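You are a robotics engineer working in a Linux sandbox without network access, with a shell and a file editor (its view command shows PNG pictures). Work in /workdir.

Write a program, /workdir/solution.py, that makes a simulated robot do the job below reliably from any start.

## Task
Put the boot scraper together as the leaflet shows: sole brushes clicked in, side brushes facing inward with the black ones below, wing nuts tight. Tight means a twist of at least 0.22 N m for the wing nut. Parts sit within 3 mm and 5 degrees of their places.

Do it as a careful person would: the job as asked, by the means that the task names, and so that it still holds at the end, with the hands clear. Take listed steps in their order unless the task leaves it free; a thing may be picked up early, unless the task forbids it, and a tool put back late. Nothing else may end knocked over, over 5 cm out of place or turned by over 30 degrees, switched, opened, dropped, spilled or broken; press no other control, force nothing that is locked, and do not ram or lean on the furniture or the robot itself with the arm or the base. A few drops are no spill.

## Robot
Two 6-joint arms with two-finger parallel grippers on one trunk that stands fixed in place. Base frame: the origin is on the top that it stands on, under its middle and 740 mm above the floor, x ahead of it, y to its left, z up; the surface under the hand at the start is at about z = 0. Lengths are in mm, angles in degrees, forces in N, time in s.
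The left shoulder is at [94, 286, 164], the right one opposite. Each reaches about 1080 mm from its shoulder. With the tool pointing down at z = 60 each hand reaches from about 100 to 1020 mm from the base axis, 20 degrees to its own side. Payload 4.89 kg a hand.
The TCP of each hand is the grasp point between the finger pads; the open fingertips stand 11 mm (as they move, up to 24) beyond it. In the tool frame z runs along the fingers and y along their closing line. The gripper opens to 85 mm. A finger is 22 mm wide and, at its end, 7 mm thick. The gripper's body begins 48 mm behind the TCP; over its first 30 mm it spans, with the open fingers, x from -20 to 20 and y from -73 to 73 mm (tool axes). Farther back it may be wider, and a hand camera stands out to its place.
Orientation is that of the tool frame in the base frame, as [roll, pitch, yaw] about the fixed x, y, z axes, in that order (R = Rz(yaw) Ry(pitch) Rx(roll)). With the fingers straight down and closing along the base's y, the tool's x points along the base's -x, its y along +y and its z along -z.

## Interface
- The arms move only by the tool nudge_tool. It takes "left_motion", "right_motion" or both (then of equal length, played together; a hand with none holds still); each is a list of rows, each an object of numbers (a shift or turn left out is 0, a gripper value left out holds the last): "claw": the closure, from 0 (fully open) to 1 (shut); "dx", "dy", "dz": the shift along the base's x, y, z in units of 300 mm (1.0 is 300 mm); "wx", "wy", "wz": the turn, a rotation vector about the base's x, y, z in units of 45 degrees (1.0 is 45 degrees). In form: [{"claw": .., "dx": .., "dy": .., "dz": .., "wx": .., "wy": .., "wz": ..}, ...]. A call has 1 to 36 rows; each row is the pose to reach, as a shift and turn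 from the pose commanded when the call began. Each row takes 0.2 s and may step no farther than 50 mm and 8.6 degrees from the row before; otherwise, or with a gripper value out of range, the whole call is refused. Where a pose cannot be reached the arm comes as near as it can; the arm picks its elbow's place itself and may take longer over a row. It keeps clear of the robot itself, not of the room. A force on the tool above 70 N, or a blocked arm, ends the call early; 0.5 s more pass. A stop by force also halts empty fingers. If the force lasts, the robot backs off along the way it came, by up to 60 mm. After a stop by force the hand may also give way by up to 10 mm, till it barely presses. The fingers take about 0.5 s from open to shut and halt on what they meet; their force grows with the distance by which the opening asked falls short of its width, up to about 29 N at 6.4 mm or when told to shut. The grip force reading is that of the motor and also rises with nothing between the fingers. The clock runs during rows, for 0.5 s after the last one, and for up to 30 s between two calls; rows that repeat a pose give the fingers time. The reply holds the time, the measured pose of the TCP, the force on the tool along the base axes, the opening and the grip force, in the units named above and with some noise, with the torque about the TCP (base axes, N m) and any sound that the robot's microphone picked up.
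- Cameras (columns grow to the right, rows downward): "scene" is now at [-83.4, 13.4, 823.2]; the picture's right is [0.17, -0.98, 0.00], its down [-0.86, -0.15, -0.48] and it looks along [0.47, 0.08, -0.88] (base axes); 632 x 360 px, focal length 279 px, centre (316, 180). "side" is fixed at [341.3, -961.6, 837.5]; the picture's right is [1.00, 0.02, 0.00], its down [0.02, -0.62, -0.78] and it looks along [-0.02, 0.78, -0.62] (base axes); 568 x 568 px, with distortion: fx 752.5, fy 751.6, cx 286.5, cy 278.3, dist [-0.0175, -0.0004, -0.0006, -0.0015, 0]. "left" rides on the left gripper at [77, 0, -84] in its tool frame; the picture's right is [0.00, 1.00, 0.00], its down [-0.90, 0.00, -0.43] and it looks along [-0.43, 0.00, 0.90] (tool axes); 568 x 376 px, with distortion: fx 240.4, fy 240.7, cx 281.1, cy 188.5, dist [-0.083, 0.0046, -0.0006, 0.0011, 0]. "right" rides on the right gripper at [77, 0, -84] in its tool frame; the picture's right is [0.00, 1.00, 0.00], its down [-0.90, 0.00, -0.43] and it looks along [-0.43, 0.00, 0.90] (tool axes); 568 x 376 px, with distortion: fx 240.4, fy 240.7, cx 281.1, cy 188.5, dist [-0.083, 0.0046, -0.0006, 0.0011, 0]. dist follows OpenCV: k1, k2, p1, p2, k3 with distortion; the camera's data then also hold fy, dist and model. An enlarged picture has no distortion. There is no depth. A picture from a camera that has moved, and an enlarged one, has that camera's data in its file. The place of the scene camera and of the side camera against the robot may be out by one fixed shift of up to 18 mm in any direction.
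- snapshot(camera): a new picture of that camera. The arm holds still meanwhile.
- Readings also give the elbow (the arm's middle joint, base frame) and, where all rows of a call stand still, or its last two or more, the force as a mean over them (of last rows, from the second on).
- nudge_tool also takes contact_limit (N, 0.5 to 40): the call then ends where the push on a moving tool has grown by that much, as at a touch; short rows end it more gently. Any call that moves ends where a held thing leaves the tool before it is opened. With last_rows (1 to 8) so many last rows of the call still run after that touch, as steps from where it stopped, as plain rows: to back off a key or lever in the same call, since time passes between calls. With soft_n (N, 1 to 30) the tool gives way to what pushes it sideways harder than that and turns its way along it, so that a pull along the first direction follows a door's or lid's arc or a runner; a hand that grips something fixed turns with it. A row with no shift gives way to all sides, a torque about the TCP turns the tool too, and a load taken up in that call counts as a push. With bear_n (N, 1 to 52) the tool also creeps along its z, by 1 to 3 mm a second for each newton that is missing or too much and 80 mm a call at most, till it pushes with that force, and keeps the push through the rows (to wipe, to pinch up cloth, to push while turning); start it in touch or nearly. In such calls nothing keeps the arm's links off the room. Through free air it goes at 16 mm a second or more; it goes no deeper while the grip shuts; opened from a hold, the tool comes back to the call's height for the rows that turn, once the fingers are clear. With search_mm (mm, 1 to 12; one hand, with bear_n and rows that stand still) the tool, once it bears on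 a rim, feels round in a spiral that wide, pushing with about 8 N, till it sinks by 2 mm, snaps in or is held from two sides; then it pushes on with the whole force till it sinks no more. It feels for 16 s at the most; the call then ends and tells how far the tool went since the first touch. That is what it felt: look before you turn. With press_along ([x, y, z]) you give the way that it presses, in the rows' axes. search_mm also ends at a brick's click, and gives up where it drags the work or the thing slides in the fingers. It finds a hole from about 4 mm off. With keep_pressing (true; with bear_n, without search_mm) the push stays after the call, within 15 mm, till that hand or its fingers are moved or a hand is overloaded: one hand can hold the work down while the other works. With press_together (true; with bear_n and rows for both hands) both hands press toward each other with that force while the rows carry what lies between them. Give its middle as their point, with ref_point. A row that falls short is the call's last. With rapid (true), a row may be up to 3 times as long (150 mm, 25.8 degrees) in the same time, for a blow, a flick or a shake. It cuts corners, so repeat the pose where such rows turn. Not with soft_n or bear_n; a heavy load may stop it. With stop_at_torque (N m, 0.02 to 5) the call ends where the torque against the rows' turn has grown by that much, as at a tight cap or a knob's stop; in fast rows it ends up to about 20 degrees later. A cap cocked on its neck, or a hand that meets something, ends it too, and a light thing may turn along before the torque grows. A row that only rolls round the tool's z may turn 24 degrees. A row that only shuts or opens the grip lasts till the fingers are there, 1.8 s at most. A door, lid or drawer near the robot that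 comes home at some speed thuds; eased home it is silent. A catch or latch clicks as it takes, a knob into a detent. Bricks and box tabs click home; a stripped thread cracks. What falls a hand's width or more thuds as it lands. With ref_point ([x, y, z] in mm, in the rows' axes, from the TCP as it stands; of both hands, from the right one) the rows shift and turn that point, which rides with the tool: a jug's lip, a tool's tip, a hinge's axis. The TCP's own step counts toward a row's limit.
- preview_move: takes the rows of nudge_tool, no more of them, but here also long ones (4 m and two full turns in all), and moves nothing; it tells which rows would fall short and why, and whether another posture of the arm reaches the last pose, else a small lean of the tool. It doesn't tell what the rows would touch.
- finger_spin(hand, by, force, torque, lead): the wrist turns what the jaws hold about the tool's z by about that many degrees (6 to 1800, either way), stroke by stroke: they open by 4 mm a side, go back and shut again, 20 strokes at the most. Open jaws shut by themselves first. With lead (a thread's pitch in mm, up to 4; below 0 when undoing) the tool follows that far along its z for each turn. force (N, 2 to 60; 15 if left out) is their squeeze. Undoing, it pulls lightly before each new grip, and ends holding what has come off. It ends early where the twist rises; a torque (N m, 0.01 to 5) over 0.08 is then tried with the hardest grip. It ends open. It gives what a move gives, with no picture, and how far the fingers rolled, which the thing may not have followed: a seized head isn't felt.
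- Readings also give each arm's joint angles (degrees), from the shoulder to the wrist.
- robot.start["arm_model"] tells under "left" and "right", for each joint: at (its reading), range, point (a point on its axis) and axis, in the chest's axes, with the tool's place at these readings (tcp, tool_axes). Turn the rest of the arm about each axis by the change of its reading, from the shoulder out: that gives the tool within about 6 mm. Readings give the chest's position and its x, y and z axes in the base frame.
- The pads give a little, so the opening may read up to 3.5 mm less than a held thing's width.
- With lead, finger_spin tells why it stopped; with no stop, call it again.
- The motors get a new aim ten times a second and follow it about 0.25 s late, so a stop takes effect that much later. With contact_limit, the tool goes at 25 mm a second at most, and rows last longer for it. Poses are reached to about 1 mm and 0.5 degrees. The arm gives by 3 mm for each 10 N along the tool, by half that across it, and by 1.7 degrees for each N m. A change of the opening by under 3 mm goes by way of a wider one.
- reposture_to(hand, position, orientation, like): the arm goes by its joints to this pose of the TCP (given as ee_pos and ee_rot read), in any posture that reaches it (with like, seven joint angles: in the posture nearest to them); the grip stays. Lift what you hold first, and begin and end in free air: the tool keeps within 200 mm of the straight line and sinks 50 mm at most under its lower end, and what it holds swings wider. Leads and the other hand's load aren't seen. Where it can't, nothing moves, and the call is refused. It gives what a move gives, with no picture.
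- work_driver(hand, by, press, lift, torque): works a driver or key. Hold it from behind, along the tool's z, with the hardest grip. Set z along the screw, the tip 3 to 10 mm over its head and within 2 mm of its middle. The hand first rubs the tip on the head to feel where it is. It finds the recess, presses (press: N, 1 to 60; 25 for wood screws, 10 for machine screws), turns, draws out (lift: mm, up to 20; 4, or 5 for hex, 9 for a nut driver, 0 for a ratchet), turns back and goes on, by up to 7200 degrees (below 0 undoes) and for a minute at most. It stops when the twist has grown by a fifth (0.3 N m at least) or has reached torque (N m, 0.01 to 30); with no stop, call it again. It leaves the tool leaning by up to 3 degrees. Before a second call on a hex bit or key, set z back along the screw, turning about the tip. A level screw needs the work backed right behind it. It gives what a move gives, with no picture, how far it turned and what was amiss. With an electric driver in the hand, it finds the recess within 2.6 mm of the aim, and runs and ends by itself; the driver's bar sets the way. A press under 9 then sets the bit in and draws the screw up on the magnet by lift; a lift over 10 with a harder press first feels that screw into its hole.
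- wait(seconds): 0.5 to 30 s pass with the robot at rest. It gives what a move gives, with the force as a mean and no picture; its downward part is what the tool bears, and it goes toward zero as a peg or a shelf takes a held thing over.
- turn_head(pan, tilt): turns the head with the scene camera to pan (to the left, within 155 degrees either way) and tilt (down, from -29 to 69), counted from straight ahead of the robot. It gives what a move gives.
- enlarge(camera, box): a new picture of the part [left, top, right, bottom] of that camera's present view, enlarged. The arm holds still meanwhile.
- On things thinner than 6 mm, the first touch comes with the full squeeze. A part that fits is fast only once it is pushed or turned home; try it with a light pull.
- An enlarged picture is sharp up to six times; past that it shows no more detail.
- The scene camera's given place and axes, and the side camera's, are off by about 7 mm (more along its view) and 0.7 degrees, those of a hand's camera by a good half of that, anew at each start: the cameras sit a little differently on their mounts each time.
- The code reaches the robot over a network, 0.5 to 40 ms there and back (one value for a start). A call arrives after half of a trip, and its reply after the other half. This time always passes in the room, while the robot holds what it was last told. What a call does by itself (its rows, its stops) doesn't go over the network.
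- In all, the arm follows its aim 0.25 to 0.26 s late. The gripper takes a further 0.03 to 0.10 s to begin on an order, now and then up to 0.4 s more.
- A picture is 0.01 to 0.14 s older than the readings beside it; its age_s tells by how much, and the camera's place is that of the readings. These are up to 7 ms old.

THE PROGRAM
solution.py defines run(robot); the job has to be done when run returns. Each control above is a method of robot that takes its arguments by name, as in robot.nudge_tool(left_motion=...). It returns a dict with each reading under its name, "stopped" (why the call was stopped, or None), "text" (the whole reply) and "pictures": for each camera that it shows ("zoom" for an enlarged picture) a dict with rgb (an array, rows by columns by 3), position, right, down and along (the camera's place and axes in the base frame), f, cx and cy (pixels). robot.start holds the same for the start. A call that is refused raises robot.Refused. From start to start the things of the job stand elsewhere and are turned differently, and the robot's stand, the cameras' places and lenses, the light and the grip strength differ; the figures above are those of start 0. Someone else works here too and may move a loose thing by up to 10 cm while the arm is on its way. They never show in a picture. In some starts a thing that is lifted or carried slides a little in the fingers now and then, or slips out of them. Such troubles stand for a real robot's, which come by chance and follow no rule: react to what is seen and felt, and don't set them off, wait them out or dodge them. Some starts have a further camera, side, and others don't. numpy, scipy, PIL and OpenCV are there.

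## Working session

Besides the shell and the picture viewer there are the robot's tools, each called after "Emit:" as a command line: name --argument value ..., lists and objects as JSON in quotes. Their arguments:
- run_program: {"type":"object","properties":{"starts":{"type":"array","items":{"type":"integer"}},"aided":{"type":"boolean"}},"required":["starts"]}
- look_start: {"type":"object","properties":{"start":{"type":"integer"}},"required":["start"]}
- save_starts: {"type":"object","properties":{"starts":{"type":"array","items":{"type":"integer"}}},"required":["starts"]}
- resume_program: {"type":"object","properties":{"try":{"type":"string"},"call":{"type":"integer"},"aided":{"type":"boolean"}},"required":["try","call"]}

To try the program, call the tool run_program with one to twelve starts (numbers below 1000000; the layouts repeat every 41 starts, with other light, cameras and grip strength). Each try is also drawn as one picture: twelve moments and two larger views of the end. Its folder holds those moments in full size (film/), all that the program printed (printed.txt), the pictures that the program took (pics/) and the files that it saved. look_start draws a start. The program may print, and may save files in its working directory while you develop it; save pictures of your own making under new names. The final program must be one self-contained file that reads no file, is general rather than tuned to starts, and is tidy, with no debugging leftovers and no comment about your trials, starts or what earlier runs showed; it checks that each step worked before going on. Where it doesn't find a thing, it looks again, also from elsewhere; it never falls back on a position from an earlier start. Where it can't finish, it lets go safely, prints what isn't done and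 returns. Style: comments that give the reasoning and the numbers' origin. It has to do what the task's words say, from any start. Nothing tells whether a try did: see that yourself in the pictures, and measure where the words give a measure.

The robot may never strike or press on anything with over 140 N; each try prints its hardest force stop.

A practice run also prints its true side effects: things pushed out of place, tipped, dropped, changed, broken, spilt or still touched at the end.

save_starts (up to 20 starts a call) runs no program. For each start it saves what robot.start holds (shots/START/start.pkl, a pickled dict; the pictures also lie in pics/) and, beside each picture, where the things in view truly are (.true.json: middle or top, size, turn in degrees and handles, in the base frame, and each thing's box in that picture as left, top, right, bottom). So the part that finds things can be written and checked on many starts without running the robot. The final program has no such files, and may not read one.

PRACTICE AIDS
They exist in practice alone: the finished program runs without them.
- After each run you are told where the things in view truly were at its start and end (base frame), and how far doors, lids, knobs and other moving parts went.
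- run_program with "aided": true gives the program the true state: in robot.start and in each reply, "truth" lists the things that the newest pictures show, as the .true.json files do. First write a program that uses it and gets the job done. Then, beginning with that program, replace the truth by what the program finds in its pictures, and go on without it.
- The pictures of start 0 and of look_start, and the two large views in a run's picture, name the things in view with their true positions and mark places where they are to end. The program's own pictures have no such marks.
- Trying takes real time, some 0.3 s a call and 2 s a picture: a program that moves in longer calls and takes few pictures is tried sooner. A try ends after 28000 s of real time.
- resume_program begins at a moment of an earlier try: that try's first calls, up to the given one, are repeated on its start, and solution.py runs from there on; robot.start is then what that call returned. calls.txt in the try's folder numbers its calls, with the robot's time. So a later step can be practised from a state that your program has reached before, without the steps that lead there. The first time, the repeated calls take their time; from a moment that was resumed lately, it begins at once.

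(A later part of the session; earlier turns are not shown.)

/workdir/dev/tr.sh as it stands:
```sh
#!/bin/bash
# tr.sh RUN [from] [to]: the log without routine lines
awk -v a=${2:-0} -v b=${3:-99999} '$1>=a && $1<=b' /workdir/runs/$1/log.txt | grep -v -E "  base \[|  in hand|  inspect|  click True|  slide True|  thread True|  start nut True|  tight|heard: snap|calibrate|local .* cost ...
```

```bash
cd /workdir/runs; f() { awk -v a=$2 -v b=$3 '$1>=a && $1<=b' 022_start$1/all.txt | sed -E "s/ +/ /g; s/, /,/g; s/'press_along': \[0,0,-1\]//; s/true-est/t-e/" | cut -c1-150; echo; }; f 9 136 146; grep -E "in hand|click|base \[" 022_start9/log.txt | sed -n 1,16p | sed -E "s/ +/ /g"; f 2 488 500;  f 0 278 285
```

```text
 136 211.9 l r1 [279.3,155.8,179.5] [-179.9,0.1,-179.2] F [0.1,0.2,-0.7] M [0.0,-0.01,0.0] w 36.2 
 137 218.0 l r17 {'contact_limit': 7.0} [279.3,156.2,56.8] [-180.0,0.1,-179.2] F [0.2,-0.6,-0.8] M [0.01,-0.03,0.01] w 36.2 
 138 218 in hand [ 1. -0.73 0.26] w 36.20 t-e [-45. 0.4] dz -3.9 yaw 0.2 tilt 4
 139 219.4 l r4 {'contact_limit': 7.0} [278.5,156.9,52.3] [-179.9,-0.6,-179.0] F [0.4,-1.2,3.4] M [0.02,0.24,0.08] w 36.2 
 140 220.1 l r1 [278.3,156.2,51.8] [180.0,-0.4,-179.2] F [0.5,0.2,2.7] M [0.03,0.29,-0.04] w 36.2 
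 141 220.8 l r1 [277.6,156.0,51.2] [179.9,0.3,-179.3] F [0.5,0.4,4.6] M [-0.02,0.25,0.0] w 36.2 
 142 222.6 l r6 {'bear_n': 2} [277.5,156.0,51.5] [179.9,0.5,-179.2] F [-0.5,-0.2,1.2] M [0.02,0.06,0.0] w 36.2 
 143 224.3 l r6 {'bear_n': 5} [277.8,156.1,49.3] [179.9,0.2,-179.3] F [0.6,0.4,3.6] M [0.0,0.23,0.01] w 36.2 
 144 226.0 l r6 {'bear_n': 10} [277.5,156.1,44.4] [180.0,0.2,-179.2] F [0.4,-0.4,3.8] M [-0.01,0.21,-0.01] w 36.2 
 145 227.7 l r6 {'bear_n': 16} [277.9,156.2,42.0] [179.9,0.5,-179.3] F [-3.0,1.6,15.5] M [0.08,0.18,-0.05] w 36.2 
 145 228 click False 1.10
 145 228 TROUBLE in fit : the sole brush did not go home
 146 231.0 l r14 [276.7,154.7,176.0] [179.9,0.6,-179.2] F [0.4,0.3,-0.9] M [0.01,0.0,-0.03] w 36.2 

 135 211 base [-0. 0.3] -0.01 true-est [ 1.6 -0.2] dz 0.0 yaw 0.2 tilt 0
 138 218 in hand [ 1. -0.73 0.26] w 36.20 true-est [-45. 0.4] dz -3.9 yaw 0.2 tilt 4
 145 228 click False 1.10
 164 270 base [ 0. -0.] -0.00 true-est [ 1.5 -0.2] dz 0.0 yaw 0.2 tilt 0
 166 277 in hand [ 3.84 -0.7 0.3 ] w 35.90 true-est [-28.8 0.2] dz 0.4 yaw 0.0 tilt 0
 171 285 click False 1.90
 189 327 base [ 0.2 -0. ] 0.02 true-est [ 1.3 -0.2] dz 0.0 yaw 0.2 tilt 0
 191 334 in hand [-0.97 -0.66 0.3 ] w 36.00 true-est [-15.4 -0.3] dz -0.2 yaw -0.1 tilt 0
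 199 344 click False 2.80
 220 387 base [-0. 0.] -0.01 true-est [ 1.3 -0.2] dz 0.0 yaw 0.2 tilt 0
 222 394 in hand [-1.53 -0.56 0.43] w 35.80 true-est [-0.6 -0.3] dz -0.4 yaw -0.2 tilt 0
 227 401 click True 0.20
 258 466 base [-0.2 -0.1] 0.02 true-est [ 1.5 -0.2] dz 0.0 yaw 0.2 tilt 0
 261 473 in hand [-1. -0.58 0.48] w 36.00 true-est [-0.5 -0.2] dz 0.0 yaw 0.0 tilt 0
 265 480 click True 0.30
 276 502 in hand [-0.11 0.2 0.41] w 12.10 true-est [-0.2 -0. ] dz 0.0 yaw -0.5 tilt 0
 488 896.4 l r4 {'contact_limit': 7.0} [330.7,-0.5,135.8] [179.9,0.0,0.5] F [-0.1,0.6,-0.3] M [0.01,-0.04,0.0] w 52.8 
 489 899.3 l r12 {'bear_n': 2.2,} [330.5,-0.7,132.6] [179.9,0.1,0.5] F [-0.3,-0.1,-0.2] M [0.0,0.04,0.0] w 52.8 
 490 902.2 l r12 {'bear_n': 2.2,} [330.5,-0.7,132.6] [179.9,0.1,0.4] F [-0.3,-0.1,2.8] M [-0.01,0.05,-0.02] w 52.8 
 491 902.9 l r1 [331.3,0.3,133.3] [-180.0,0.0,0.5] F [-0.1,0.5,-1.1] M [-0.01,0.0,-0.02] w 52.8 
 492 903.7 l r1 [330.7,-0.0,134.9] [179.9,0.0,0.5] F [-0.1,0.8,-1.5] M [-0.01,-0.02,0.0] w 52.8 
 493 904.4 l r1 [331.0,0.1,135.5] [179.9,0.0,0.5] F [-0.9,-0.2,-0.7] M [-0.01,0.0,0.01] w 52.8 
 494 907.3 l r12 {'bear_n': 2.2,} [330.6,0.5,127.5] [-180.0,0.0,0.5] F [0.3,0.6,-0.9] M [0.02,0.0,0.06] w 52.8 
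 495 910.3 l r12 {'bear_n': 2.2,} [330.9,0.1,121.1] [-179.9,0.0,0.6] F [-1.3,3.8,0.8] M [0.11,-0.04,0.06] w 52.8 
 496 913.2 l r12 {'bear_n': 2.2,} [330.1,0.1,114.6] [-179.8,0.0,0.6] F [0.3,4.2,0.9] M [0.11,-0.04,0.05] w 52.8 
 497 915.1 l r7 {'bear_n': 2.2,} [330.4,0.5,112.8] [-180.0,-0.1,0.2] F [0.0,2.4,-0.2] M [0.0,0.0,0.05] w 52.8 
 498 916.6 l r5 {'bear_n': 2.2,} [330.4,0.3,112.8] [-179.8,-0.1,0.4] F [-0.8,4.1,1.0] M [0.08,-0.08,0.22] w 52.8 
 499 917.4 l r1 [330.2,0.4,114.2] [-179.9,-0.3,0.5] F [8.6,0.1,-3.7] M [0.05,-0.15,0.1] w 52.8 
 500 919.3 l r7 {'bear_n': 2.2,} [330.1,0.4,113.7] [-179.9,-0.2,0.6] F [5.3,1.3,0.7] M [0.04,-0.13,0.13] w 52.8 

 280 476 base [-0.4 -0. ] 0.02 t-e [ 0.9 -0.3] dz -0.2 yaw 0.0 tilt 0
 281 481.1 r r14 {'contact_limit': 7.0} [183.1,126.1,84.0] [-179.7,-0.1,89.8] F [0.3,-0.1,-1.9] M [0.03,-0.01,-0.01] w 12.3 
 282 481.8 r r1 [181.6,125.7,84.3] [179.8,-0.2,89.8] F [0.0,-0.1,-1.6] M [-0.02,-0.05,0.0] w 12.3 
 283 482 in hand [-0.49 0.11 0.37] w 12.30 t-e [0.1 0.4] dz -0.4 yaw 0.2 tilt 0
 284 483.2 r r4 {'contact_limit': 7.0} [182.4,127.0,77.8] [179.8,-0.2,89.8] F [0.6,-0.6,-1.2] M [0.02,-0.01,-0.01] w 12.3 
 285 483.9 r r1 [181.4,125.1,77.6] [-179.7,-0.1,89.8] F [-0.2,0.3,-1.2] M [0.0,-0.02,-0.01] w 12.3 
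```

```bash
cd /workdir/runs; for s in 0 2 6 9 10 11; do W=120 /workdir/dev/tr.sh 022_start$s | grep -v -E "search |CLOSE|known|FITTED" | grep -A3 -E "PICK.*\*L\..*cost -" | grep -v "^--" | sed "s/^/$s:/"; done | head -44; awk '$1>=803 && $1<=807' 022_start0/all.txt | sed -E "s/ +/ /g; s/, /,/g" | cut -c1-130
```

```text
0: 156 230 PICK left *L.sole b (283 91 z19 y180) 0.67 o 52 cost -77.29
0: 175 274 PUT *sole bru (470 -196 z0 y270) 1.00
0: 177 276 is sole bru (475 -193 z0 y90) 0.88 t-e [-1.8 0.8] dz 0.0 yaw 0.4 tilt 0
0: 177 276 PICK left sole bru (475 -193 z0 y90) 0.88 o 52 cost 0.00
0: 798 1372 PICK right *L.wing n (529 -245 z0 y157) 1.00 o 55 cost -100
0: 807 1393 ! [] stopped in row 14 (right hand): the held thing left the tool; the commanded pose is now the measured one
0: 808 1394 T pick_up : the wing nut has slipped out of the fingers
0: 815 1402 is wing nut (523 -234 z0 y-2) 1.00 t-e [-0.1 -0.6] dz -0.5 yaw -0.8 tilt 0
2: 92 105 PICK left *L.sole b (333 106 z19 y1) 0.92 o 52 cost -100
2: 97 117 T pick_up : the fingers did not close on the sole brush
2: 104 127 is *L.sole b (336 112 z19 y1) 0.91 t-e [-0.6 -3.9] dz -3.0 yaw 0.4 tilt 111
2: 104 127 PICK left *L.sole b (336 112 z19 y1) 0.91 o 52 cost -100
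2: 120 170 PUT *sole bru (120 81 z0 y135) 1.00
2: 123 175 is *L.sole b (98 58 z0 y135) 0.96 t-e [-0.1 -1.2] dz 0.0 yaw 0.1 tilt 96
2: 123 175 PICK left *L.sole b (98 58 z0 y135) 0.96 o 52 cost 39.00
2: 137 210 PICK right *L.sole b (141 80 z0 y90) 0.98 o 52 cost -100
2: 153 255 PUT *sole bru (145 -94 z0 y90) 1.00
2: 155 257 is sole bru (143 -94 z0 y91) 0.86 t-e [-0.8 0. ] dz 0.0 yaw -0.2 tilt 0
2: 155 257 PICK right sole bru (143 -94 z0 y91) 0.86 o 52 cost 0.00
6: 250 438 PICK right *L.sleeve (436 278 z0 y54) 0.99 o 34 cost -80.42
6: 262 479 PUT *sleeve (145 56 z0 y0) 1.00
6: 264 482 is sleeve (145 56 z0 y0) 1.00 t-e [ 0.6 -0.3] dz 0.0 yaw 0.0 tilt 180
6: 264 482 PICK right sleeve (233 421 z0 y0) 1.00 o 36 cost 0.00
11: 744 1340 PICK left *L.wing n (420 -42 z0 y181) 1.00 o 55 cost -100
11: 757 1381 PUT *wing nut (420 -67 z0 y0) 1.00
11: 759 1383 is wing nut (419 -64 z0 y161) 1.00 t-e [-0.8 0.6] dz -0.5 yaw -0.4 tilt 0
11: 759 1383 PICK left wing nut (413 299 z0 y117) 1.00 o 34 cost 0.00
 803 1386.9 r r7 {'contact_limit': 7.0} [521.9,-257.8,20.7] [179.7,-54.9,67.1] F [-0.8,1.0,0.5] M [0.03,0.01,0.0] w 55.0 
 804 1387.6 r r1 [522.1,-258.7,21.8] [179.8,-54.9,67.6] F [-0.3,-1.0,0.4] M [-0.01,-0.02,-0.01] w 55.0 
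 805 1388.3 r r1 [522.3,-259.7,22.6] [180.0,-55.2,67.0] F [0.5,-0.4,-0.5] M [0.01,0.0,0.02] w 55.0 
 806 1389.8 r r1 [522.2,-259.1,22.5] [180.0,-55.2,67.0] F [0.1,-0.9,-0.1] M [-0.01,0.0,0.02] w 38.0 
 807 1393.2 r r14 [524.2,-259.7,146.9] [179.8,-55.3,67.1] F [0.1,0.1,-0.4] M [0.05,0.03,0.02] w 0.1 stopped in row 14 (right hand)
 807 1393 ! [] stopped in row 14 (right hand): the held thing left the tool; the commanded pose is now the measured one
```

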